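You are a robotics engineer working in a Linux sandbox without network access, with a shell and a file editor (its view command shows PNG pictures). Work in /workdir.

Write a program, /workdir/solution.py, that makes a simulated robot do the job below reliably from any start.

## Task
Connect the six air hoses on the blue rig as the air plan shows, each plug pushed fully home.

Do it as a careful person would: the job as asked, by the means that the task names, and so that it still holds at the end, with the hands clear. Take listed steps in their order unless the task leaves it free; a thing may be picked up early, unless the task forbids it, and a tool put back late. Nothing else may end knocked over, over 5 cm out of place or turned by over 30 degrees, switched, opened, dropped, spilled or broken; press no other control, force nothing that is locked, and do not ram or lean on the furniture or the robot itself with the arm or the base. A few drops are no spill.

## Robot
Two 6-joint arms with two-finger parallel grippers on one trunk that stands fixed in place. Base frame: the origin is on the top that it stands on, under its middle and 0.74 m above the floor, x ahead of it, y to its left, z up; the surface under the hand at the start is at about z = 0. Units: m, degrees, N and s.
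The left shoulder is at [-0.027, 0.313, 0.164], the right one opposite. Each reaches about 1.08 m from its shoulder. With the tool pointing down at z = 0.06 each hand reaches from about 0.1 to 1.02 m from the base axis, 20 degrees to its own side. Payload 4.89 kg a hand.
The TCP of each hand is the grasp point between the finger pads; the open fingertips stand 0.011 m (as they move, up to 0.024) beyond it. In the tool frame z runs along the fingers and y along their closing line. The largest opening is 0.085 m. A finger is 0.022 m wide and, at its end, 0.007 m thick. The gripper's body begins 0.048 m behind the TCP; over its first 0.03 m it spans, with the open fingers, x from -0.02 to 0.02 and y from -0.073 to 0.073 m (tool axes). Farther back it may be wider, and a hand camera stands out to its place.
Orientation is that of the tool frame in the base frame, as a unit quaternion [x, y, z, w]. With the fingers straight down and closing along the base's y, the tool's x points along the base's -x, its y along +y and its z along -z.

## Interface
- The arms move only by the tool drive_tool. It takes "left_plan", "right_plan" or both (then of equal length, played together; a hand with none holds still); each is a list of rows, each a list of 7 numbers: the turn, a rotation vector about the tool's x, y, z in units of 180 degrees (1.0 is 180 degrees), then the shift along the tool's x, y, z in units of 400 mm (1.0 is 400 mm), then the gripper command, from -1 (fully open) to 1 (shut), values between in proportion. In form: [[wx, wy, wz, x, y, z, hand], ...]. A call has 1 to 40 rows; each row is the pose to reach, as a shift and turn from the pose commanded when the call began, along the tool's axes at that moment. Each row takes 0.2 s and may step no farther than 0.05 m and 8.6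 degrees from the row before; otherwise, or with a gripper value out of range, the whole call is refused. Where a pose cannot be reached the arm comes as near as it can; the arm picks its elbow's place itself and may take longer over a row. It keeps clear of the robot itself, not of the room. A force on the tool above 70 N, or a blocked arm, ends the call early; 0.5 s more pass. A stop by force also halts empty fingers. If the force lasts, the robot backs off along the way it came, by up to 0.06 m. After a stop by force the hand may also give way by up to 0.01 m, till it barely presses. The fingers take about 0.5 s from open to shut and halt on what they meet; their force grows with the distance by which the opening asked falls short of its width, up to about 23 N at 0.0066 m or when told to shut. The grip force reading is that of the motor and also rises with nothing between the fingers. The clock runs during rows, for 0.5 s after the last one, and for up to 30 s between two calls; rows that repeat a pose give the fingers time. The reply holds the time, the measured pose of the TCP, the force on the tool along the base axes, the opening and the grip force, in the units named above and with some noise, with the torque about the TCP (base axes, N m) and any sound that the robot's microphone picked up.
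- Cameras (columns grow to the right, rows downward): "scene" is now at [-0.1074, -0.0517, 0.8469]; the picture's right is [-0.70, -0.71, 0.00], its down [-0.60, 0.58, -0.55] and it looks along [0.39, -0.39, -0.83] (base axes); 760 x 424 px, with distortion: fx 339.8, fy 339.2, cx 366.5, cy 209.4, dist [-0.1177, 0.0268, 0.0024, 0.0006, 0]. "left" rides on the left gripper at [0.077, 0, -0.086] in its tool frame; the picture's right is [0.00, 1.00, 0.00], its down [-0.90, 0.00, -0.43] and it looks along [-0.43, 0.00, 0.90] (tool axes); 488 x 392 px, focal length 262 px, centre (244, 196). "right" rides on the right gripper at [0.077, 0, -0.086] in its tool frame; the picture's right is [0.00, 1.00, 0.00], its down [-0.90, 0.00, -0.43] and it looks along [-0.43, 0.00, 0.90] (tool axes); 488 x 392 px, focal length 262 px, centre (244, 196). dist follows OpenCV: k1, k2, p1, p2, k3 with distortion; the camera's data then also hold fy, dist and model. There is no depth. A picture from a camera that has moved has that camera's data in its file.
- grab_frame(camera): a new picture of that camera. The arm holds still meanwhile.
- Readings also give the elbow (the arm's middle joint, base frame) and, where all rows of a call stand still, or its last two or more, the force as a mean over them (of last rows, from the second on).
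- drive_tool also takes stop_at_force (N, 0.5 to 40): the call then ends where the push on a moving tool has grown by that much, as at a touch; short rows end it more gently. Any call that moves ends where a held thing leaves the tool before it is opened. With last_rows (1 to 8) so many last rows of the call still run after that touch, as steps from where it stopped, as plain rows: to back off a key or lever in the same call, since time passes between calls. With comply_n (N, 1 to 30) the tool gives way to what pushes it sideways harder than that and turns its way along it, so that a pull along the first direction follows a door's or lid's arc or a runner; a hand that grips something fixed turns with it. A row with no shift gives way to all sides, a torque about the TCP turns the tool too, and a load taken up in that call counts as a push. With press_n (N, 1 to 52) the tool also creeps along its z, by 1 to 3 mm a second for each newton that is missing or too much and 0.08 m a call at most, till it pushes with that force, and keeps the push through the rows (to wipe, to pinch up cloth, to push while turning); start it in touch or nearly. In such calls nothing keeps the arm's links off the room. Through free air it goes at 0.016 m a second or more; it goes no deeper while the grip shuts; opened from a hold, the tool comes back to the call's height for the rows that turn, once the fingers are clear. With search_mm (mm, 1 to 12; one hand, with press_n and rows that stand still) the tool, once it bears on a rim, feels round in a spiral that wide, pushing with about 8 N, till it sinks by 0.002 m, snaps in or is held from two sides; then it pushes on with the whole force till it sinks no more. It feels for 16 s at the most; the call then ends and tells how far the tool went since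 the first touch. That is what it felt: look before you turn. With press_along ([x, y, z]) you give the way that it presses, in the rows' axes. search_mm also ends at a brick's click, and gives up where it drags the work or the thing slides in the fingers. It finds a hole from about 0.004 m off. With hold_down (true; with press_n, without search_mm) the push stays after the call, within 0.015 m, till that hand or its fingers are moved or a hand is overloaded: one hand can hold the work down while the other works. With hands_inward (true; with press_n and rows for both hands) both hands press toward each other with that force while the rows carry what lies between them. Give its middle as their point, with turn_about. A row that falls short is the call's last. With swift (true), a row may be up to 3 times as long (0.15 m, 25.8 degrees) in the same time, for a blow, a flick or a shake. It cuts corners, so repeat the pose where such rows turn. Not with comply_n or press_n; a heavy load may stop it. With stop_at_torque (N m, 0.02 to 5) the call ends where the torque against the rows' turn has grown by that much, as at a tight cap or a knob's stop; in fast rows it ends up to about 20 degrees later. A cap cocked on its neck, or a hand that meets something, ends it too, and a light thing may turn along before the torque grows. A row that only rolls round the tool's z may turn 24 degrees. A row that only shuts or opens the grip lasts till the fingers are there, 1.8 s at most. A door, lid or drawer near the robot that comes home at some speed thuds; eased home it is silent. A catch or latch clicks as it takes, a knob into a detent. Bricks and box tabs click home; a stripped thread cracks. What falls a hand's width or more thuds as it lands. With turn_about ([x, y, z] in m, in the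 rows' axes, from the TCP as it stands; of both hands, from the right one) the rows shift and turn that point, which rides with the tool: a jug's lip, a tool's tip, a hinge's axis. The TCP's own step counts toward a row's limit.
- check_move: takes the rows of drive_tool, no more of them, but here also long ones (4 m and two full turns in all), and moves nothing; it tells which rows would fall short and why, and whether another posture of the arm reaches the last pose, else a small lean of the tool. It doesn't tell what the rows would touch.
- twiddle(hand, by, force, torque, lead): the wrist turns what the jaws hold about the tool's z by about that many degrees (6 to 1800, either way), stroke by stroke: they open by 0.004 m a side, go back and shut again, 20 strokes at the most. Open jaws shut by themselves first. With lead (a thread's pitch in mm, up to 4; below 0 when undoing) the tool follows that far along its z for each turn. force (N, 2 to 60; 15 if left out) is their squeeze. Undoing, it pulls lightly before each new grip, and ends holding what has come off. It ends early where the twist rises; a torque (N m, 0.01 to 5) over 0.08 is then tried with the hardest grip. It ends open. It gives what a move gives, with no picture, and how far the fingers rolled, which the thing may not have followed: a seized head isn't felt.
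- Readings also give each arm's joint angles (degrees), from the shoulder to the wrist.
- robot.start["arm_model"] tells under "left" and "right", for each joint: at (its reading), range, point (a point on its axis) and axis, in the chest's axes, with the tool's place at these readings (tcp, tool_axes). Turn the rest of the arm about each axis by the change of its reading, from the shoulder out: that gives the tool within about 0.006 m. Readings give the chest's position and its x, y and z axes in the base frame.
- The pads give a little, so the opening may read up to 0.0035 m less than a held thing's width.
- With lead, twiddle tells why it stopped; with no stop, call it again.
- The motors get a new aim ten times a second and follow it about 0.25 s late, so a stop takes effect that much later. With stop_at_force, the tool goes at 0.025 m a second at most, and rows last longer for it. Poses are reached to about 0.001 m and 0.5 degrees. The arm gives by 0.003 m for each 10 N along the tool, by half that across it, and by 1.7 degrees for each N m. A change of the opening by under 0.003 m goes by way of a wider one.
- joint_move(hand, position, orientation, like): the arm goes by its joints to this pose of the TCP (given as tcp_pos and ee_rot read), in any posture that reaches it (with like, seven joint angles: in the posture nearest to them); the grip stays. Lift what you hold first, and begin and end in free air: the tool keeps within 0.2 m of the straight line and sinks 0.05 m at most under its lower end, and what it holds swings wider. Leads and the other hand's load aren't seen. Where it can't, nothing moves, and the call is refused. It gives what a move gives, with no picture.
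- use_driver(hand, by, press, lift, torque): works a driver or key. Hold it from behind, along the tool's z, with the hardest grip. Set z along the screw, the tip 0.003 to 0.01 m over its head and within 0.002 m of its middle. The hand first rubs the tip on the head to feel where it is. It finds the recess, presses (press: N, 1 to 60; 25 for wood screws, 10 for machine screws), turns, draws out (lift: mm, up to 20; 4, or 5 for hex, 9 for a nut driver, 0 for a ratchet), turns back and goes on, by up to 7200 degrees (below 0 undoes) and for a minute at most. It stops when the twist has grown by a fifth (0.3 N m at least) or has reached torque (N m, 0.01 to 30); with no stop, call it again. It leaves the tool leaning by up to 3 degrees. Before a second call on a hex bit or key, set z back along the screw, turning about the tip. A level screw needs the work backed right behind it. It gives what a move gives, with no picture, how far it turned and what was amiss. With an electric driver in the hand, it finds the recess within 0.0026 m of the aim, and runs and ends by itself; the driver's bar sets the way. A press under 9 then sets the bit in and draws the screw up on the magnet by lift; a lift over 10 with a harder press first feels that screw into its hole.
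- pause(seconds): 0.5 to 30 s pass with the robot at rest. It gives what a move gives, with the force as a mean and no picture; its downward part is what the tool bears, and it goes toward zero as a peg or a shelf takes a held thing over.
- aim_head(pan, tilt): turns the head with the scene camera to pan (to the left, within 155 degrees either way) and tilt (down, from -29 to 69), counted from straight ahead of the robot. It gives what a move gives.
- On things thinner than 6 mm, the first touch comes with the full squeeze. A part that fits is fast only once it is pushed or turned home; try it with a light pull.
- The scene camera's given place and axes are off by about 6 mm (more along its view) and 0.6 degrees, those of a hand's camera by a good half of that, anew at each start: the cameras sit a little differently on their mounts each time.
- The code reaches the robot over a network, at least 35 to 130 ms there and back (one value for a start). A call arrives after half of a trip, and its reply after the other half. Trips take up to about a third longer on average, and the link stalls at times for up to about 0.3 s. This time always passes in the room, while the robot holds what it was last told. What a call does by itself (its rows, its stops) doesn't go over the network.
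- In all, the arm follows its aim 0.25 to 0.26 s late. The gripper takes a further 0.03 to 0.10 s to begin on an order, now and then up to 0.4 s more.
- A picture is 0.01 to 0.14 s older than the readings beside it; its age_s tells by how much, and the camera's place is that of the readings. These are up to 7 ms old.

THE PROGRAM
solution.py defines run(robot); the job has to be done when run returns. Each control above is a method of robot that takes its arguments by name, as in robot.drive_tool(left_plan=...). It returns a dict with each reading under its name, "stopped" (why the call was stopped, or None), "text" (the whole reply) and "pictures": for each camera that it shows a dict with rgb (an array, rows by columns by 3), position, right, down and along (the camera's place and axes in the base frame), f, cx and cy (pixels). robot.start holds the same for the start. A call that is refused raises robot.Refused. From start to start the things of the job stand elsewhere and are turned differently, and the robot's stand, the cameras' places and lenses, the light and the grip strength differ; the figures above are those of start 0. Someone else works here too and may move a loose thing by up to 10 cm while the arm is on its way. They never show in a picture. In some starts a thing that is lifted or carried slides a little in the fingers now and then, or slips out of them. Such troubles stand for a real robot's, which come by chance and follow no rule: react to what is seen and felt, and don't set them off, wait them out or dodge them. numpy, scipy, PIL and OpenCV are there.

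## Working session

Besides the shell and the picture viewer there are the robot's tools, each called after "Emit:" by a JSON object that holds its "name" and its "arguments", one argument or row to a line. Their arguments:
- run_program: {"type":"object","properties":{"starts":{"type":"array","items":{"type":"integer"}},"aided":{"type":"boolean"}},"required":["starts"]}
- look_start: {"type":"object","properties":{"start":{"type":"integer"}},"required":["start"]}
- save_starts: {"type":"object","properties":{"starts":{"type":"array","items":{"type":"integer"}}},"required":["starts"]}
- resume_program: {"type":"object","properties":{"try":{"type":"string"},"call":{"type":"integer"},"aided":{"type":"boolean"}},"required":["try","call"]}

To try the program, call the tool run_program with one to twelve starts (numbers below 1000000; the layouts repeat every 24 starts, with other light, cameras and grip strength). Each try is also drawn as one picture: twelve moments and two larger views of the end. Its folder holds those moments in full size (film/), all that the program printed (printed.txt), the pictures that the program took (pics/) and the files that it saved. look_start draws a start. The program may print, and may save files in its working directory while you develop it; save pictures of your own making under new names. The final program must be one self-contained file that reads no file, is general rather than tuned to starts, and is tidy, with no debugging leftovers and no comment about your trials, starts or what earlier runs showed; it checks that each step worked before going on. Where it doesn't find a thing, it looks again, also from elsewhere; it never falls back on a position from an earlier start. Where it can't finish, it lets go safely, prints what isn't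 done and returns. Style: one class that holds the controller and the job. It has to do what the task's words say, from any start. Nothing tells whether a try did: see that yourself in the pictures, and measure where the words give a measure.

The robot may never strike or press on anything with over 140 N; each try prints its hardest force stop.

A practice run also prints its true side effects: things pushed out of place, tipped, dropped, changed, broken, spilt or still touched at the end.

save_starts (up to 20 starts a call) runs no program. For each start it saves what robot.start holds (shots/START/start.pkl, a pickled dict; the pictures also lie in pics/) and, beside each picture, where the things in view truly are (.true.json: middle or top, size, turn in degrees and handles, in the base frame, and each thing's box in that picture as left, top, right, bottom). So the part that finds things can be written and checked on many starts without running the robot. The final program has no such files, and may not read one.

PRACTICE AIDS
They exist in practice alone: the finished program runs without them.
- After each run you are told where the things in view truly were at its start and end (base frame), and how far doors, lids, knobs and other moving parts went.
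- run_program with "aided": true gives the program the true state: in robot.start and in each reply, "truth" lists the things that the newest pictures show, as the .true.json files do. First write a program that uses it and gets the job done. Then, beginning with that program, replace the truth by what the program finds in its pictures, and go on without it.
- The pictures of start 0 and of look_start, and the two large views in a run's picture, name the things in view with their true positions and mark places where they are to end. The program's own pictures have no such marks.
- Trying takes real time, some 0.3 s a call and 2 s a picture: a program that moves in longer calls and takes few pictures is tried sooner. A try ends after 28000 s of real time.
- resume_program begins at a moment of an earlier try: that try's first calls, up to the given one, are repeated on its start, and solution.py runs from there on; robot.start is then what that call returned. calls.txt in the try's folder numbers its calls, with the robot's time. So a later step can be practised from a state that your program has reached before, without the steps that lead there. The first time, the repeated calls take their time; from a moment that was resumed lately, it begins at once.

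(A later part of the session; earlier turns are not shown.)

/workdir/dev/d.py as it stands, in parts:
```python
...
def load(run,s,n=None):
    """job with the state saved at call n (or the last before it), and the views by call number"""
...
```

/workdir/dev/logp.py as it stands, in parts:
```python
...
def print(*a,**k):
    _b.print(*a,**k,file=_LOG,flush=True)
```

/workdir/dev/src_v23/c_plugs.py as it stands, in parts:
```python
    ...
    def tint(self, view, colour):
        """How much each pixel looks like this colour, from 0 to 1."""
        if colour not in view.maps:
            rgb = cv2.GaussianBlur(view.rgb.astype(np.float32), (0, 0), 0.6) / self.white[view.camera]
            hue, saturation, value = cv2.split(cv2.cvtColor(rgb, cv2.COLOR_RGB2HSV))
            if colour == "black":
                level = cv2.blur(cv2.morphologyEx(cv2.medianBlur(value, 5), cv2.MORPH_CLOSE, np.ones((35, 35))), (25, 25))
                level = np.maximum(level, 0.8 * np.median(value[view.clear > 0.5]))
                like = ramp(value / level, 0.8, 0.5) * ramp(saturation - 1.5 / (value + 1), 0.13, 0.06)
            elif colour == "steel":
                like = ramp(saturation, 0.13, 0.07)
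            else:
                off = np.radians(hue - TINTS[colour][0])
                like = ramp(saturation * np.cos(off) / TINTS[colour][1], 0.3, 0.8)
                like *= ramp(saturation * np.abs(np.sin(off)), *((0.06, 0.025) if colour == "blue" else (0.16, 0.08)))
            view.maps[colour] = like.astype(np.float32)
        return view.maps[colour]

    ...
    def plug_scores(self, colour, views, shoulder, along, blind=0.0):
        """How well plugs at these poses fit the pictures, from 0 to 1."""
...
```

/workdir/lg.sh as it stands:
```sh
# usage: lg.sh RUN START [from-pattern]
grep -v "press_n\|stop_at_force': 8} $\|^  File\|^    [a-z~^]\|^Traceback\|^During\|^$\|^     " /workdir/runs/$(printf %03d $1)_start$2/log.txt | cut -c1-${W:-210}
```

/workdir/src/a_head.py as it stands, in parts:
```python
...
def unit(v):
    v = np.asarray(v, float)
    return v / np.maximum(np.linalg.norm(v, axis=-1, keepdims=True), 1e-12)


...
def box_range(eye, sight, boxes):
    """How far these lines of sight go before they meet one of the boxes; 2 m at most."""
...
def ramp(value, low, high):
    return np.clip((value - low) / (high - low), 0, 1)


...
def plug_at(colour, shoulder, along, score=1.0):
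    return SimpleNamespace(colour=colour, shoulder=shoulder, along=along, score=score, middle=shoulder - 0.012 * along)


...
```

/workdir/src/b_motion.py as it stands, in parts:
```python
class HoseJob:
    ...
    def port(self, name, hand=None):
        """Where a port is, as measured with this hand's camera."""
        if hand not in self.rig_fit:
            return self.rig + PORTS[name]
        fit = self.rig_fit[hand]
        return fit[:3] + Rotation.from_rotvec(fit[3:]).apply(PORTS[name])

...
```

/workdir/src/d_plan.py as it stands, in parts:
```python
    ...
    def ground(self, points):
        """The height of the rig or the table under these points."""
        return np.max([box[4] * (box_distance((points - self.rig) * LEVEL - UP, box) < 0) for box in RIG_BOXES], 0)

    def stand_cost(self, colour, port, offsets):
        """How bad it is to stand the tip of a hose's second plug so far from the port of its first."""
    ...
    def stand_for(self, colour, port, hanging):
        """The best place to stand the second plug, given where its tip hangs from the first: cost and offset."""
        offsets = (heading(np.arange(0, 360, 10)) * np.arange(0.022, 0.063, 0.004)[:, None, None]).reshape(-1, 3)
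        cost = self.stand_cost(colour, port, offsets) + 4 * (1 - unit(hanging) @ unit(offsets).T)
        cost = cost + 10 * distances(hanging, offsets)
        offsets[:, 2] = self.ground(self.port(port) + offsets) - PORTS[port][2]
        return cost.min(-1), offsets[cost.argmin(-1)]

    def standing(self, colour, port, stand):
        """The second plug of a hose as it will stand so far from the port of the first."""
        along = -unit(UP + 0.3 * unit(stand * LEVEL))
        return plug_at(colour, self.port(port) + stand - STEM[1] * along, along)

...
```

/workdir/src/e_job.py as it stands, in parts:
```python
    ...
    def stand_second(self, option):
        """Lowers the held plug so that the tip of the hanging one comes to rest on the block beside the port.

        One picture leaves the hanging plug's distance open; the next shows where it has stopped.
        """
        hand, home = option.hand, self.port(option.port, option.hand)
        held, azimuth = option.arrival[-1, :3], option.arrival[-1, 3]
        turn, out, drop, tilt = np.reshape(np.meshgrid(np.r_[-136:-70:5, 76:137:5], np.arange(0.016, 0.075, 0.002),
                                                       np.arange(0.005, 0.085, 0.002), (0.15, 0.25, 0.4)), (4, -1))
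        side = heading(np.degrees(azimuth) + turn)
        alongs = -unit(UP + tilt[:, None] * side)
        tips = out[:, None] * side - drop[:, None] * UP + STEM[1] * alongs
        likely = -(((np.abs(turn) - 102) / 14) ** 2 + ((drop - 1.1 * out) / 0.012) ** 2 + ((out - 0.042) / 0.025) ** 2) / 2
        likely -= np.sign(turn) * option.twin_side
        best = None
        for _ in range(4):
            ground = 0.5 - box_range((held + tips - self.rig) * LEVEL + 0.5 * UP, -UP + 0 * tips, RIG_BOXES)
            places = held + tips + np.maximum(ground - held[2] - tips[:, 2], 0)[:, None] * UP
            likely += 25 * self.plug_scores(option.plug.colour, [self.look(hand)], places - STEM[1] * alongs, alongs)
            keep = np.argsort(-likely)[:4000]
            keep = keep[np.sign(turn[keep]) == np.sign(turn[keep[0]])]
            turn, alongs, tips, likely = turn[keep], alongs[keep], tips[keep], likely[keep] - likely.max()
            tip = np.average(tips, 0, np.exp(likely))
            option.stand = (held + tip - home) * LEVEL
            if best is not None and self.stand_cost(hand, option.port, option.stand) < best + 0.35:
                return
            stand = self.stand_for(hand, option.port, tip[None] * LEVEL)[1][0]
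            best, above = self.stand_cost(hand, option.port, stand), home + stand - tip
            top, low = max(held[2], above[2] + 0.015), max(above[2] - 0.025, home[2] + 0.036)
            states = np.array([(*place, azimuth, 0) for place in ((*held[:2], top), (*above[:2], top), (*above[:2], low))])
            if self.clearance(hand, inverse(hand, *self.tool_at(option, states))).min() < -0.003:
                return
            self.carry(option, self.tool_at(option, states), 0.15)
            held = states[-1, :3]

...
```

```bash
cd /workdir; cat > dev/o4.py <<'E'
import pickle,sys,itertools,glob
P=['green','black','blue']; M=['yellow','orange','red']
for f in sorted(glob.glob('tmp/order*.pkl')):
    rig,out=pickle.load(open(f,'rb')); print(f,rig.round(2))
    for grp in (P,M):
        for od in (False,True):
            rows=[]
            for perm in itertools.permutations(grp):
                cs=[out[(od,frozenset(perm[:k]),perm[k])] for k in range(3)]
                rows.append((sum(c[0] for c in cs),perm,cs))
            for t,perm,cs in sorted(rows)[:(6 if len(sys.argv)>1 else 3)]:
                print('  od%d %.1f'%(od,t),' | '.join('%s %.1f %s'%(p[:3],c[0],c[1] if not od else '') for p,c in zip(perm,cs)))
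E
python3 dev/o4.py 1; ls start0/pics runs/022_start2
```

```text
tmp/order2.pkl [ 0.35 -0.56  0.  ]
  od0 1.1 bla 0.2 r LIFT UP az0 f+1 st-100/34/0 | blu 0.6 l 1 az60 f+1 st160/62/-64 | gre 0.3 r 3 az280 f+1 st180/58/-64
  od0 1.2 bla 0.2 r LIFT UP az0 f+1 st-100/34/0 | gre 0.3 r 3 az280 f+1 st180/58/-64 | blu 0.7 l 1 az60 f+1 st160/62/-64
  od0 1.2 blu 0.1 r LIFT DOWN az10 f+1 st110/34/0 | bla 0.9 r LIFT UP az60 f+1 st160/58/-44 | gre 0.3 r 3 az280 f+1 st180/58/-64
  od0 1.4 blu 0.1 r LIFT DOWN az10 f+1 st110/34/0 | gre 0.3 r 3 az220 f+1 st120/30/0 | bla 1.0 r LIFT UP az70 f+1 st170/54/-44
  od0 1.4 gre 0.1 r 3 az220 f+1 st120/30/0 | bla 0.6 r LIFT UP az70 f+1 st170/54/-44 | blu 0.7 l 1 az60 f+1 st160/62/-64
  od0 1.7 gre 0.1 r 3 az220 f+1 st120/30/0 | blu 0.6 l 1 az70 f+1 st170/58/-64 | bla 1.0 r LIFT UP az70 f+1 st170/54/-44
  od1 1.8 gre 0.3  | blu 0.6  | bla 1.0 
  od1 2.0 gre 0.3  | bla 0.6  | blu 1.1 
  od1 2.2 blu 0.1  | gre 1.1  | bla 1.0 
  od1 3.3 bla 0.3  | gre 1.8  | blu 1.1 
  od1 4.4 blu 0.1  | bla 1.0  | gre 3.3 
  od1 4.7 bla 0.3  | blu 1.0  | gre 3.3 
  od0 0.6 ora 0.1 r 5 az220 f+1 st120/30/0 | yel 0.1 r GATE SHUT az210 f+1 st110/34/0 | red 0.4 r GATE OPEN az50 f+1 st150/62/-44
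  od0 1.0 ora 0.1 r 5 az220 f+1 st120/30/0 | red 0.4 r 6 az200 f+1 st-70/46/-70 | yel 0.5 r GATE SHUT az220 f+1 st-40/50/-38
  od0 1.2 red 0.1 r GATE OPEN az350 f+1 st-110/34/0 | ora 0.6 r 5 az60 f+1 st140/22/0 | yel 0.5 r GATE SHUT az220 f+1 st-40/50/-38
  od0 1.3 yel 0.1 r 4 az220 f+1 st120/30/0 | ora 0.8 r BLOW az0 f+1 st-100/50/-48 | red 0.4 r GATE OPEN az50 f+1 st150/62/-44
  od0 1.8 red 0.1 r GATE OPEN az350 f+1 st-110/34/0 | yel 0.2 r GATE SHUT az230 f+1 st-30/46/-38 | ora 1.5 r BLOW az230 f+1 st120/62/-48
  od0 2.0 yel 0.1 r 4 az220 f+1 st120/30/0 | red 0.4 r GATE OPEN az50 f+1 st150/62/-44 | ora 1.5 r BLOW az230 f+1 st120/62/-48
  od1 1.4 ora 0.1  | yel 0.6  | red 0.7 
  od1 1.4 ora 0.1  | red 0.4  | yel 0.9 
  od1 1.8 yel 0.3  | ora 0.8  | red 0.7 
  od1 1.9 red 0.1  | ora 0.9  | yel 0.9 
  od1 2.9 red 0.1  | yel 0.6  | ora 2.2 
  od1 3.1 yel 0.3  | red 0.6  | ora 2.2 
tmp/order21.pkl [ 0.35 -0.36  0.  ]
  od0 0.6 blu 0.2 l LIFT DOWN az70 f+1 st-30/46/-38 | bla 0.2 l LIFT UP az120 f+1 st20/38/-38 | gre 0.2 r 3 az290 f+1 st-170/58/-64
  od0 1.0 bla 0.2 l LIFT UP az350 f+1 st-110/34/0 | blu 0.5 r LIFT DOWN az300 f+1 st-160/58/-44 | gre 0.2 r 3 az290 f+1 st-170/58/-64
  od0 1.0 bla 0.2 l LIFT UP az350 f+1 st-110/34/0 | gre 0.2 r 3 az290 f+1 st-170/58/-64 | blu 0.5 r LIFT DOWN az300 f+1 st-160/58/-44
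  od0 1.0 gre 0.1 l 3 az140 f+1 st-120/30/0 | bla 0.3 l LIFT UP az130 f+1 st30/46/-38 | blu 0.5 r LIFT DOWN az300 f+1 st-160/58/-44
  od0 1.1 gre 0.1 l 3 az140 f+1 st-120/30/0 | blu 0.3 l LIFT DOWN az80 f+1 st180/54/-44 | bla 0.7 l LIFT UP az130 f+1 st30/46/-38
  od0 1.1 blu 0.2 l LIFT DOWN az70 f+1 st-30/46/-38 | gre 0.3 r 3 az230 f+1 st130/22/0 | bla 0.7 l LIFT UP az130 f+1 st30/46/-38
  od1 1.2 gre 0.2  | blu 0.3  | bla 0.7 
  od1 1.4 gre 0.2  | bla 0.3  | blu 0.9 
  od1 1.8 blu 0.2  | gre 0.9  | bla 0.7 
  od1 2.2 bla 0.3  | gre 1.0  | blu 0.9 
  od1 2.5 blu 0.2  | bla 0.6  | gre 1.8 
  od1 2.9 bla 0.3  | blu 0.9  | gre 1.8 
  od0 1.3 ora 0.2 r 5 az220 f+1 st120/30/0 | yel 0.5 r 4 az70 f+1 st170/58/-64 | red 0.6 r GATE OPEN az60 f+1 st160/58/-44
  od0 1.3 yel 0.1 r GATE SHUT az10 f+1 st110/34/0 | ora 0.6 r 5 az300 f+1 st-140/22/0 | red 0.6 r GATE OPEN az60 f+1 st160/58/-44
  od0 1.5 ora 0.2 r 5 az220 f+1 st120/30/0 | red 0.6 r GATE OPEN az60 f+1 st160/58/-44 | yel 0.7 r 4 az70 f+1 st170/58/-64
  od0 1.6 red 0.3 r 6 az220 f+1 st120/30/0 | ora 0.6 r 5 az60 f+1 st140/22/0 | yel 0.7 r 4 az70 f+1 st170/58/-64
  od0 2.5 yel 0.1 r GATE SHUT az10 f+1 st110/34/0 | red 0.5 r 6 az220 f+1 st120/30/0 | ora 1.9 r BLOW az250 f+1 st120/62/-48
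  od0 2.8 red 0.3 r 6 az220 f+1 st120/30/0 | yel 0.6 l 4 az130 f+1 st-130/22/0 | ora 1.9 r BLOW az250 f+1 st120/62/-48
  od1 2.7 yel 0.4  | ora 0.6  | red 1.8 
  od1 3.0 ora 0.3  | red 0.9  | yel 1.8 
  od1 3.2 red 0.3  | ora 1.1  | yel 1.8 
  od1 3.2 ora 0.3  | yel 1.2  | red 1.8 
  od1 4.0 red 0.3  | yel 1.1  | ora 2.7 
  od1 4.5 yel 0.4  | red 1.5  | ora 2.7 
runs/022_start2:
calls.txt
data.pkl
film
film.png
log.txt
pics
printed.txt
solution.py
state0040.pkl
state0057.pkl
state0064.pkl
state0071.pkl
state0079.pkl
state0092.pkl
state0109.pkl
state0124.pkl
state0141.pkl
state0157.pkl
state0179.pkl
state0192.pkl
state0210.pkl

start0/pics:
000_left.json
000_left.png
000_right.json
000_right.png
000_scene.json
000_scene.png
```

View /workdir/start0/pics/000_scene.png

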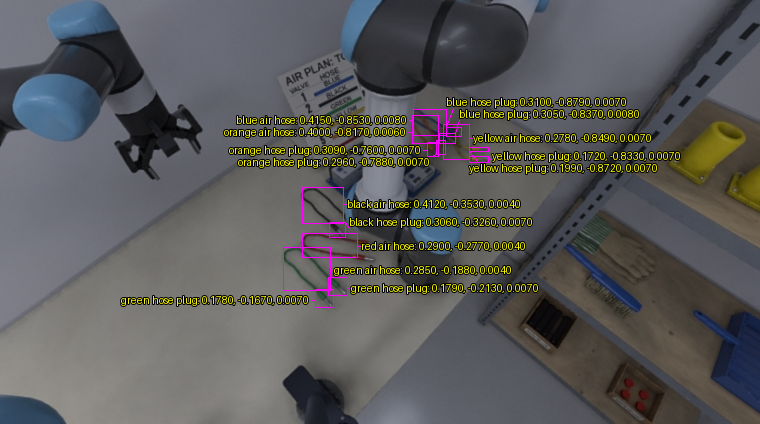

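View /workdir/runs/022_start2/film.png

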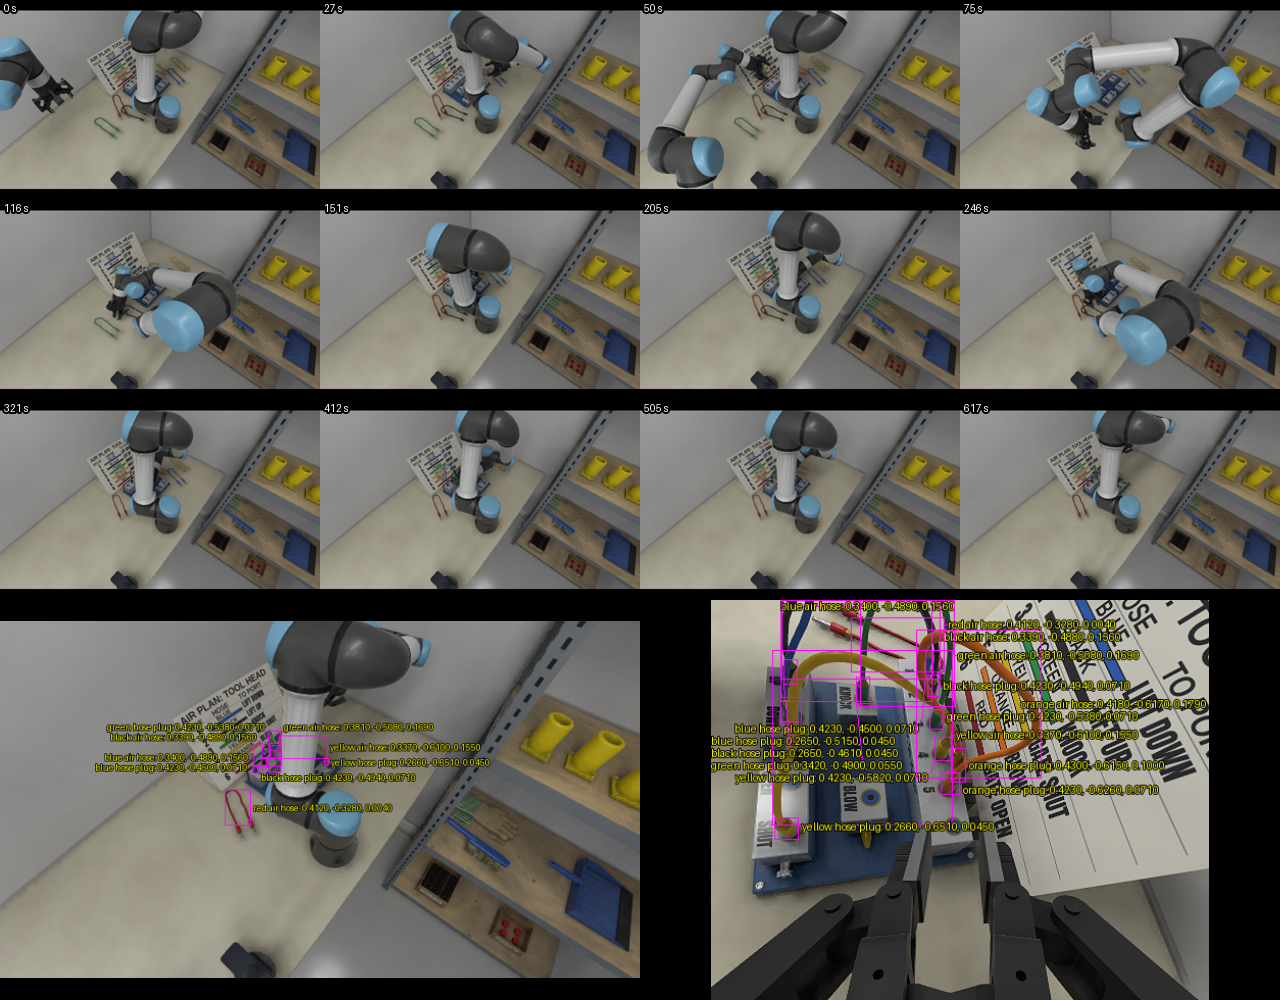

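```bash
cd /workdir; sh lg.sh 22 2 | head -90
```

```text
  calibrate #10 right 4 [ 0.3541 -0.5607  0.0006  0.0004  0.0007 -0.0004] (2 s)
  calibrate #19 left 4 [ 0.3539 -0.5591 -0.0005  0.0009  0.0004 -0.0007] (1 s)
  find_plugs #40 green: [ 0.2544 -0.1399  0.007 ] [-1.   -0.05 -0.  ] 0.81 | [ 0.2576 -0.1861  0.007 ] [-1.   -0.07 -0.  ] 0.74 (1 s)
  find_plugs #40 black: [ 0.1931 -0.3836  0.007 ] [-0.97 -0.24 -0.  ] 0.94 | [ 0.1822 -0.3393  0.007 ] [-0.96 -0.27  0.  ] 0.83 (1 s)
  find_plugs #40 blue: [ 0.1696 -0.7439  0.007 ] [-0.94  0.35 -0.  ] 0.97 | [ 0.1535 -0.7869  0.007 ] [-0.94  0.35 -0.  ] 0.93 (1 s)
  find_plugs #40 yellow: [ 0.2146 -0.9373  0.007 ] [-0.96  0.29 -0.  ] 0.97 | [ 0.2268 -0.8934  0.007 ] [-0.96  0.27 -0.  ] 0.95 | [ 0.2665 -0.9531  0.007 ] [ 0.95 -0.31 -0.  ] 0.32 (1 s)
  find_plugs #40 orange: [ 0.3365 -0.797   0.007 ] [-1.   -0.06 -0.  ] 0.96 | [ 0.334  -0.7543  0.007 ] [-1.   -0.09 -0.  ] 0.92 (1 s)
  find_plugs #40 red: [ 0.3229 -0.2619  0.007 ] [-0.91  0.42  0.  ] 0.98 | [ 0.3035 -0.3038  0.007 ] [-0.91  0.42  0.  ] 0.85 (1 s)
== green #40 t 97 real 59
  choose #40 green r 3 az220 lean48 f+1 c0.44 st120 from274 (2 s)
  find_plugs #44 green: [ 0.2545 -0.1407  0.007 ] [-1.   -0.08  0.  ] 0.99 | [ 0.2579 -0.1864  0.007 ] [-1.   -0.07  0.  ] 0.99 (0 s)
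  sight_lying #44 under [] truth [[0.255, -0.14, 0.007, -86.0, 90], [0.259, -0.186, 0.007, -86.0, 90]] (3 s)
  choose #44 green r 3 az220 lean48 f+1 c0.19 st120 from274 (1 s)
  take #49 at [ 0.0199 -0.     -0.0296] gap 0.0142 (0 s)
  stand_second #53 [-0.0183  0.0139 -0.    ] side 1 truth [[-0.024, 0.019, 0.03, -48.0, 10], [0.005, -0.019, 0.058, -47.0, 1]] (2 s)
  push_home #55 None ['the right tool went since the first touch: [0.0004, 0.0005, -0.0301]'] (0 s)
== green #57 t 153 real 100
  find_plugs #60 green: [ 0.4061 -0.5058  0.1005] [ 0.42  0.21 -0.88] 0.98 (1 s)
  sight_loose #60 truth [[0.399, -0.515, 0.1, -46.0, 18], [0.423, -0.538, 0.071, -45.0, 1]] (3 s)
  choose #60 green r KNOCK az80 lean48 f+1 c0.17 from75 (1 s)
 ! take failed: the green hose is no longer there
 !!  the green hose is no longer there
== green #64 t 171 real 112
  find_plugs #67 green: [ 0.4129 -0.4952  0.0886] [ 0.01 -0.56 -0.83] 0.91 | [ 0.3983 -0.5176  0.1001] [ 0.07 -0.36 -0.93] 0.69 (1 s)
  sight_loose #67 truth [[0.399, -0.515, 0.1, -46.0, 18], [0.423, -0.538, 0.071, -45.0, 1]] (3 s)
  choose #67 green r KNOCK az70 lean62 f+1 c0.44 from57 (0 s)
 ! take failed: the green hose is no longer there
 !!  the green hose is no longer there
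== green #71 t 194 real 126
  find_plugs #75 green: [ 0.4014 -0.5133  0.0988] [ 0.18 -0.21 -0.96] 0.85 (1 s)
  sight_loose #75 truth [[0.399, -0.515, 0.1, -46.0, 18], [0.423, -0.538, 0.071, -45.0, 1]] (4 s)
  choose #75 green r KNOCK az240 lean40 f-1 c0.20 from236 (0 s)
 ! take failed: the green hose is no longer there
 !!  the green hose is no longer there
== green #79 t 212 real 139
  find_plugs #82 green: [ 0.4    -0.5135  0.0991] [ 0.14 -0.19 -0.97] 0.71 | [ 0.4064 -0.4741  0.0907] [ 0.29  0.28 -0.91] 0.63 (1 s)
  sight_loose #82 truth [[0.399, -0.515, 0.1, -46.0, 18], [0.423, -0.538, 0.071, -45.0, 1]] (2 s)
  choose #82 green r KNOCK az50 lean55 f+1 c0.36 from37 (0 s)
  take #87 at [ 0.0108 -0.     -0.0303] gap 0.0142 (1 s)
  push_home #90 None ['the right tool went since the first touch: [0.0002, 0.0017, -0.0289]'] (0 s)
== black #92 t 240 real 161
  choose #92 black r 2 az110 lean48 f+1 c0.57 st-150 from286 (2 s)
  find_plugs #96 black: [ 0.1933 -0.3836  0.007 ] [-0.97 -0.23  0.  ] 0.91 | [ 0.1823 -0.3385  0.007 ] [-0.97 -0.23  0.  ] 0.88 (1 s)
  sight_lying #96 under [] truth [[0.184, -0.338, 0.007, -76.0, 90], [0.195, -0.382, 0.007, -76.0, 91]] (4 s)
  choose #96 black r 2 az110 lean48 f+1 c0.53 st-150 from284 (1 s)
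  take #101 at [ 0.0176 -0.     -0.0285] gap 0.0141 (1 s)
  stand_second #105 [-0.0169 -0.014  -0.    ] side -1 truth [[-0.0, 0.004, 0.047, -158.0, 1], [-0.037, 0.006, 0.03, -170.0, 9]] (2 s)
  push_home #107 None ['the right tool went since the first touch: [-0.0006, 0.0008, -0.0189]'] (0 s)
== black #109 t 290 real 200
  find_plugs #114 black: [ 0.3858 -0.4945  0.0991] [ 0.03  0.38 -0.92] 0.88 (2 s)
  sight_loose #114 truth [[0.423, -0.494, 0.071, -156.0, 0], [0.387, -0.496, 0.1, -171.0, 16]] (6 s)
  choose #114 black r LIFT UP az290 lean20 f-1 c0.69 from249 (2 s)
  take #119 at [ 0.0166  0.     -0.0238] gap 0.0138 (1 s)
  push_home #122 None ['the right tool went since the first touch: [0.0002, -0.0006, -0.0135]'] (0 s)
== blue #124 t 335 real 239
  choose #124 blue r 1 az120 lean48 f+1 c0.32 st-140 from70 (4 s)
  find_plugs #128 blue: [ 0.1536 -0.787   0.007 ] [-0.93  0.36  0.  ] 0.99 | [ 0.1696 -0.7439  0.007 ] [-0.94  0.35  0.  ] 0.99 (1 s)
  sight_lying #128 under [] truth [[0.171, -0.744, 0.007, -110.0, 90], [0.155, -0.787, 0.007, -110.0, 90]] (7 s)
  choose #128 blue r 1 az120 lean48 f+1 c0.30 st-140 from69 (4 s)
  take #133 at [ 0.0201  0.     -0.0299] gap 0.0139 (0 s)
  stand_second #137 [-0.0207 -0.0145 -0.    ] side -1 truth [[0.009, 0.021, 0.049, -150.0, 1], [-0.03, -0.022, 0.03, -144.0, 11]] (2 s)
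  push_home #139 None ['the right tool went since the first touch: [-0.0008, 0.0017, -0.0202]'] (0 s)
== blue #141 t 386 real 286
  find_plugs #147 blue: [ 0.3859 -0.4771  0.0976] [ 0.32  0.32 -0.89] 0.92 | [ 0.3811 -0.4601  0.0863] [ 0.5  -0.53 -0.69] 0.46 (1 s)
  sight_loose #147 truth [[0.423, -0.45, 0.071, -150.0, 0], [0.387, -0.479, 0.098, -145.0, 27]] (6 s)
  choose #147 blue r LIFT DOWN az290 lean30 f-1 c0.69 from258 (1 s)
  take #152 at [ 0.0159  0.     -0.0265] gap 0.014 (0 s)
  push_home #155 None ['the right tool went since the first touch: [0.0007, -0.0016, -0.0135]'] (0 s)
== yellow #157 t 430 real 324
  choose #157 yellow r 4 az240 lean40 f-1 c0.48 st140 from73 (4 s)
  find_plugs #161 yellow: [ 0.2143 -0.9373  0.007 ] [-0.96  0.28  0.  ] 0.99 | [ 0.2266 -0.8932  0.007 ] [-0.96  0.27  0.  ] 0.98 (2 s)
  sight_lying #161 under [] truth [[0.228, -0.893, 0.007, -105.0, 90], [0.216, -0.937, 0.007, -105.0, 90]] (8 s)
  choose #161 yellow r 4 az240 lean40 f-1 c0.46 st140 from73 (3 s)
  take #166 at [ 0.0191  0.     -0.0289] gap 0.0142 (0 s)
  stand_second #175 [-0.0123  0.0141 -0.    ] side 1 truth [[-0.02, 0.02, 0.03, -33.0, 11], [0.016, -0.009, 0.059, -32.0, 1]] (2 s)
  push_home #177 None ['the right tool went since the first touch: [-0.0001, -0.0004, -0.0153]'] (0 s)
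== yellow #179 t 508 real 388
  find_plugs #182 yellow: [ 0.3933 -0.5593  0.1   ] [ 0.18 -0.07 -0.98] 0.95 (1 s)
  sight_loose #182 truth [[0.393, -0.56, 0.1, -32.0, 13], [0.423, -0.582, 0.071, -35.0, 0]] (2 s)
  choose #182 yellow r GATE SHUT az240 lean48 f+1 c0.07 from248 (1 s)
  take #187 at [ 0.013  -0.     -0.0294] gap 0.0139 (0 s)
  push_home #190 None ['the right tool went since the first touch: [-0.0013, -0.0005, -0.0287]'] (0 s)
== orange #192 t 535 real 410
  choose #192 orange r 5 az240 lean20 f-1 c0.47 st140 from273 (2 s)
  find_plugs #196 orange: [ 0.3327 -0.7544  0.007 ] [-0.99 -0.11 -0.  ] 0.99 | [ 0.3369 -0.8204  0.007 ] [-0.96 -0.29 -0.  ] 0.98 (1 s)
  sight_lying #196 under [] truth [[0.334, -0.753, 0.007, -84.0, 90], [0.338, -0.819, 0.007, -73.0, 90]] (5 s)
  choose #196 orange r 5 az240 lean20 f-1 c0.43 st140 from287 (2 s)
  take #201 at [ 0.0202 -0.     -0.0225] gap 0.014 (0 s)
  stand_second #206 [-0.0168  0.0141 -0.    ] side 1 truth [[0.007, 0.002, 0.03, -38.0, 14], [0.009, -0.016, 0.054, -31.0, 1]] (2 s)
  push_home #208 None ['the right tool went since the first touch: [0.0, 0.0009, -0.0198]'] (0 s)
```

```bash
cd /workdir; python3 - <<'E'
import re
def sub(f,a,b,n=1):
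    s=open(f).read(); assert s.count(a)>=1,(f,a); open(f,'w').write(s.replace(a,b) if n==0 else s.replace(a,b,n))
e='src/e_job.py'; d='src/d_plan.py'; c='src/c_plugs.py'; b='src/b_motion.py'
sub(e,'self.stand_cost(hand, option.port','self.stand_cost(colour, option.port',0)
sub(e,'self.stand_for(hand, option.port','self.stand_for(colour, option.port',0)
sub(e,'''        hand, home = option.hand, self.port(option.port, option.hand)
        held, azimuth''','''        hand, colour, home = option.hand, option.plug.colour, self.port(option.port, option.hand)
        held, azimuth''')
sub(e,'''            ground = 0.5 - box_range((held + tips - self.rig) * LEVEL + 0.5 * UP, -UP + 0 * tips, RIG_BOXES)
            places = held + tips + np.maximum(ground - held[2] - tips[:, 2], 0)[:, None] * UP
            likely += 25 * self.plug_scores(option.plug.colour,''','''            places = held + tips + np.maximum(self.ground(held + tips) - held[2] - tips[:, 2], 0)[:, None] * UP
            likely += 25 * self.plug_scores(colour,''')
sub(d,'''        along = -unit(UP + 0.3 * unit(stand * LEVEL))
        return plug_at(colour, self.port(port) + stand - STEM[1] * along, along)''','''        along, tip = -unit(UP + 0.3 * unit(stand * LEVEL)), (self.port(port) + stand) * LEVEL
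        return plug_at(colour, tip + self.ground(tip) * UP - STEM[1] * along, along)''')
sub(c,'''                like = ramp(value / level, 0.8, 0.5) * ramp(saturation - 1.5 / (value + 1), 0.13, 0.06)''','''                sheen = 1.5 / (value + 1) + 0.25 * ramp(np.abs(hue - TINTS["blue"][0]), 40, 20)
                like = ramp(value / level, 0.8, 0.5) * ramp(saturation - sheen, 0.13, 0.06)''')
E
cat dev/u5.py; ls tmp/*.pkl; sh lg.sh 23 2 | tail -25
```

```text
exec(open('dev/d.py').read())
# run:start:colour:views  -> crops round the true plugs with tint maps
ims=[]
for a in sys.argv[1:]:
    run,s,c,ns=a.split(':')
    for n in map(int,ns.split(',')):
        j,V=load(int(run),int(s),n)
        if n not in V: print('no',n,list(V)); continue
        v=V[n]; T=[np.array(t['centre']) for m in sorted(V,key=lambda m:abs(m-n))[:6] for t in truth(V[m],c+' hose plug')]
        T=[t for t in T if min(np.linalg.norm(t-j.port(p)) for p in PLAN[c])>0.004]
        p=T[0]+(0,0,0.01*(T[0][2]>0.02)); ims.append(crop(v,p,48,2))
        w=SimpleNamespace(**vars(v)); w.rgb=(np.dstack([j.tint(v,'brass'),j.tint(v,c),j.tint(v,c)])*255).astype(np.uint8); ims.append(crop(w,p,48,2))
sheet(ims,8)
tmp/lab.pkl
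tmp/order2.pkl
tmp/order21.pkl
tmp/rigs.pkl
  find_plugs #118 black:  (4 s)
  find_plugs #124 black:  (6 s)
  find_plugs #124 black:  (6 s)
  find_plugs #124 black:  (1 s)
 ! sight_loose failed: the free black plug was not where it was expected
 !!  the free black plug was not where it was expected
== black #124 t 400 real 400
  find_plugs #127 black: [ 0.4355 -0.4663  0.0907] [ 0.37  0.86 -0.36] 0.45 (2 s)
  find_plugs #130 black:  (3 s)
  find_plugs #136 black:  (8 s)
  find_plugs #136 black:  (5 s)
  find_plugs #136 black:  (0 s)
 ! sight_loose failed: the free black plug was not where it was expected
 !!  the free black plug was not where it was expected
== black #136 t 455 real 458
  find_plugs #139 black: [ 0.4362 -0.4646  0.093 ] [ 0.38  0.89 -0.26] 0.37 (2 s)
  find_plugs #142 black:  (2 s)
  find_plugs #148 black:  (7 s)
  find_plugs #148 black:  (5 s)
  find_plugs #148 black:  (1 s)
 ! sight_loose failed: the free black plug was not where it was expected
 !!  the free black plug was not where it was expected
<run_path>.Failed: the free black plug was not where it was expected
KeyboardInterrupt
done 505 s {'3': 'green', 'KNOCK': 'green', '2': 'black'}
```

```bash
cd /workdir; sh lg.sh 23 2 | grep -A6 "== black" | head -40; python3 - <<'E'
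exec(open('dev/d.py').read())
j,V=load(23,2); print(list(V))
j,V=load(23,21); print(list(V))
E
sh lg.sh 23 21 | grep -A12 "== black" | head -50
```

```text
== black #70 t 207 real 189
  choose #70 black r 2 az110 lean48 f+1 c0.60 st-140 from285 (3 s)
  find_plugs #74 black: [ 0.1933 -0.3829  0.007 ] [-0.97 -0.23  0.  ] 0.99 | [ 0.1823 -0.3384  0.007 ] [-0.97 -0.24  0.  ] 0.98 (1 s)
  sight_lying #74 under [] truth [[0.184, -0.338, 0.007, -76.0, 90], [0.195, -0.382, 0.007, -76.0, 91]] (8 s)
  choose #74 black r 2 az110 lean48 f+1 c0.48 st-140 from284 (2 s)
  take #79 at [ 0.0176 -0.     -0.0297] gap 0.0142 (1 s)
  stand_second #85 [-0.017  -0.0142 -0.    ] side -1 truth [[0.005, -0.0, 0.038, -157.0, 1], [-0.04, 0.012, -0.002, -176.0, 8]] (2 s)
--
== black #89 t 263 real 253
  find_plugs #92 black:  (2 s)
  find_plugs #94 black:  (2 s)
  find_plugs #100 black:  (5 s)
  find_plugs #100 black: [ 0.3955 -0.482   0.0928] [-0.2   0.17 -0.96] 0.32 | [ 0.3874 -0.472   0.0415] [ 0.24  0.48 -0.84] 0.30 (5 s)
  find_plugs #100 black:  (2 s)
 ! sight_loose failed: the free black plug was not where it was expected
--
== black #100 t 299 real 300
  find_plugs #103 black: [ 0.4339 -0.5214  0.0578] [-0.01  0.16 -0.99] 0.37 (1 s)
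  find_plugs #106 black: [ 0.3885 -0.5101  0.0563] [ 0.2  -0.95 -0.24] 0.32 (3 s)
  find_plugs #112 black:  (9 s)
  find_plugs #112 black:  (4 s)
  find_plugs #112 black:  (0 s)
 ! sight_loose failed: the free black plug was not where it was expected
--
== black #112 t 348 real 351
  find_plugs #115 black: [ 0.4354 -0.4676  0.0885] [ 0.37  0.8  -0.47] 0.37 (2 s)
  find_plugs #118 black:  (4 s)
  find_plugs #124 black:  (6 s)
  find_plugs #124 black:  (6 s)
  find_plugs #124 black:  (1 s)
 ! sight_loose failed: the free black plug was not where it was expected
--
== black #124 t 400 real 400
  find_plugs #127 black: [ 0.4355 -0.4663  0.0907] [ 0.37  0.86 -0.36] 0.45 (2 s)
  find_plugs #130 black:  (3 s)
  find_plugs #136 black:  (8 s)
  find_plugs #136 black:  (5 s)
  find_plugs #136 black:  (0 s)
 ! sight_loose failed: the free black plug was not where it was expected
--
[3, 5, 8, 10, 13, 15, 17, 19, 21, 24, 26, 28, 30, 32, 34, 36, 38, 40, 42, 44, 46, 51, 53, 58, 60, 62, 72, 74, 76, 81, 83, 85, 90, 92, 94, 96, 98, 100, 101, 103, 106, 108, 110, 112, 113, 115, 118, 120, 122, 124, 125, 127, 130, 132, 134, 136, 137, 139, 142, 144, 146, 148]
[3, 5, 7, 9, 12, 14, 16, 18, 20, 22, 24, 26, 29, 31, 33, 35, 37, 39, 41, 47, 49, 51, 56, 58, 61, 63, 74, 76, 78, 85, 87, 92, 94, 96, 98, 100, 102, 103, 105, 107, 109, 110, 112, 114, 116, 118, 120, 121, 123, 125, 127, 128, 130, 132, 134, 136, 138]
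== black #71 t 208 real 202
  choose #71 black l 2 az100 lean20 f-1 c1.74 st-150 from68 (6 s)
  find_plugs #76 black: [ 0.3382 -0.1728  0.007 ] [-0.93  0.37 -0.  ] 0.98 | [ 0.3549 -0.1305  0.007 ] [-0.93  0.36 -0.  ] 0.98 (1 s)
  sight_lying #76 under [] truth [[0.356, -0.131, 0.007, -112.0, 90], [0.339, -0.173, 0.007, -112.0, 90]] (11 s)
  choose #76 black l 2 az100 lean20 f-1 c1.59 st-150 from69 (3 s)
  take #81 at [ 0.0204 -0.     -0.0232] gap 0.0138 (1 s)
  stand_second #87 [-0.0189 -0.0111 -0.    ] side -1 truth [[0.011, -0.001, 0.051, -168.0, 1], [0.019, -0.01, 0.016, -165.0, 24]] (3 s)
  push_home #89 None ['the left tool went since the first touch: [-0.0001, 0.0013, -0.0292]'] (0 s)
== black #91 t 280 real 275
  find_plugs #94 black: [ 0.439  -0.3063  0.0744] [ 0.67  0.08 -0.73] 0.37 (2 s)
  find_plugs #96 black: [ 0.4396 -0.3076  0.0744] [ 0.68  0.01 -0.73] 0.40 (3 s)
  find_plugs #102 black: [ 0.4409 -0.3064  0.0752] [ 0.72  0.07 -0.69] 0.30 (4 s)
  find_plugs #102 black:  (4 s)
  find_plugs #102 black: [ 0.6882 -0.369   0.007 ] [-0.01 -1.    0.  ] 0.40 (1 s)
 ! sight_loose failed: the free black plug was not where it was expected
 !!  the free black plug was not where it was expected
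== black #102 t 307 real 315
  find_plugs #103 black:  (1 s)
  find_plugs #103 black:  (1 s)
  find_plugs #109 black:  (6 s)
  find_plugs #109 black: [ 0.4361 -0.3094  0.0687] [ 0.53  0.03 -0.85] 0.40 | [ 0.4089 -0.3037  0.0821] [-0.5  -0.45 -0.74] 0.34 | [ 0.4512 -0.296   0.0984] [0.92 0.22 0.33] 0.31 (4 s)
  find_plugs #109 black:  (1 s)
 ! sight_loose failed: the free black plug was not where it was expected
 !!  the free black plug was not where it was expected
== black #109 t 332 real 347
  find_plugs #112 black: [ 0.4346 -0.3134  0.0713] [ 0.55 -0.08 -0.83] 0.51 | [ 0.4413 -0.2983  0.0809] [ 0.42 -0.11 -0.9 ] 0.31 (1 s)
  find_plugs #114 black: [ 0.4482 -0.2959  0.0872] [ 0.92  0.38 -0.07] 0.37 (3 s)
  find_plugs #120 black: [ 0.4397 -0.3082  0.0739] [ 0.69  0.01 -0.72] 0.33 | [ 0.4505 -0.2968  0.0949] [0.93 0.28 0.24] 0.33 (5 s)
  find_plugs #120 black:  (4 s)
  find_plugs #120 black: [ 0.6887 -0.3683  0.007 ] [ 0.04 -1.    0.  ] 0.40 (1 s)
 ! sight_loose failed: the free black plug was not where it was expected
 !!  the free black plug was not where it was expected
== black #120 t 377 real 391
  find_plugs #121 black:  (1 s)
  find_plugs #121 black:  (1 s)
  find_plugs #127 black: [ 0.4407 -0.3066  0.0722] [ 0.68  0.09 -0.73] 0.32 (5 s)
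  find_plugs #127 black: [ 0.4402 -0.3068  0.0727] [ 0.68  0.07 -0.73] 0.36 | [ 0.4493 -0.2958  0.0872] [ 0.92  0.39 -0.04] 0.33 (5 s)
  find_plugs #127 black:  (1 s)
 ! sight_loose failed: the free black plug was not where it was expected
 !!  the free black plug was not where it was expected
== black #127 t 403 real 423
  find_plugs #130 black: [ 0.4351 -0.314   0.0666] [ 0.69  0.08 -0.72] 0.50 | [ 0.4497 -0.2946  0.0915] [0.93 0.35 0.07] 0.36 (2 s)
  find_plugs #132 black: [ 0.4384 -0.3092  0.072 ] [ 0.62 -0.04 -0.79] 0.44 | [ 0.4503 -0.295   0.0891] [ 0.91  0.37 -0.18] 0.33 (3 s)
  find_plugs #138 black:  (8 s)
  find_plugs #138 black:  (5 s)
  find_plugs #138 black: [ 0.6934 -0.3669  0.007 ] [ 0.18 -0.98  0.  ] 0.32 (1 s)
 ! sight_loose failed: the free black plug was not where it was expected
 !!  the free black plug was not where it was expected
<run_path>.Failed: the free black plug was not where it was expected
KeyboardInterrupt
```

```bash
cd /workdir; python3 dev/u5.py 23:2:black:90,92,94,96,98,101,103,106 23:21:black:92,94,96,110,112,114,130,132
```

```text
(no output)
```

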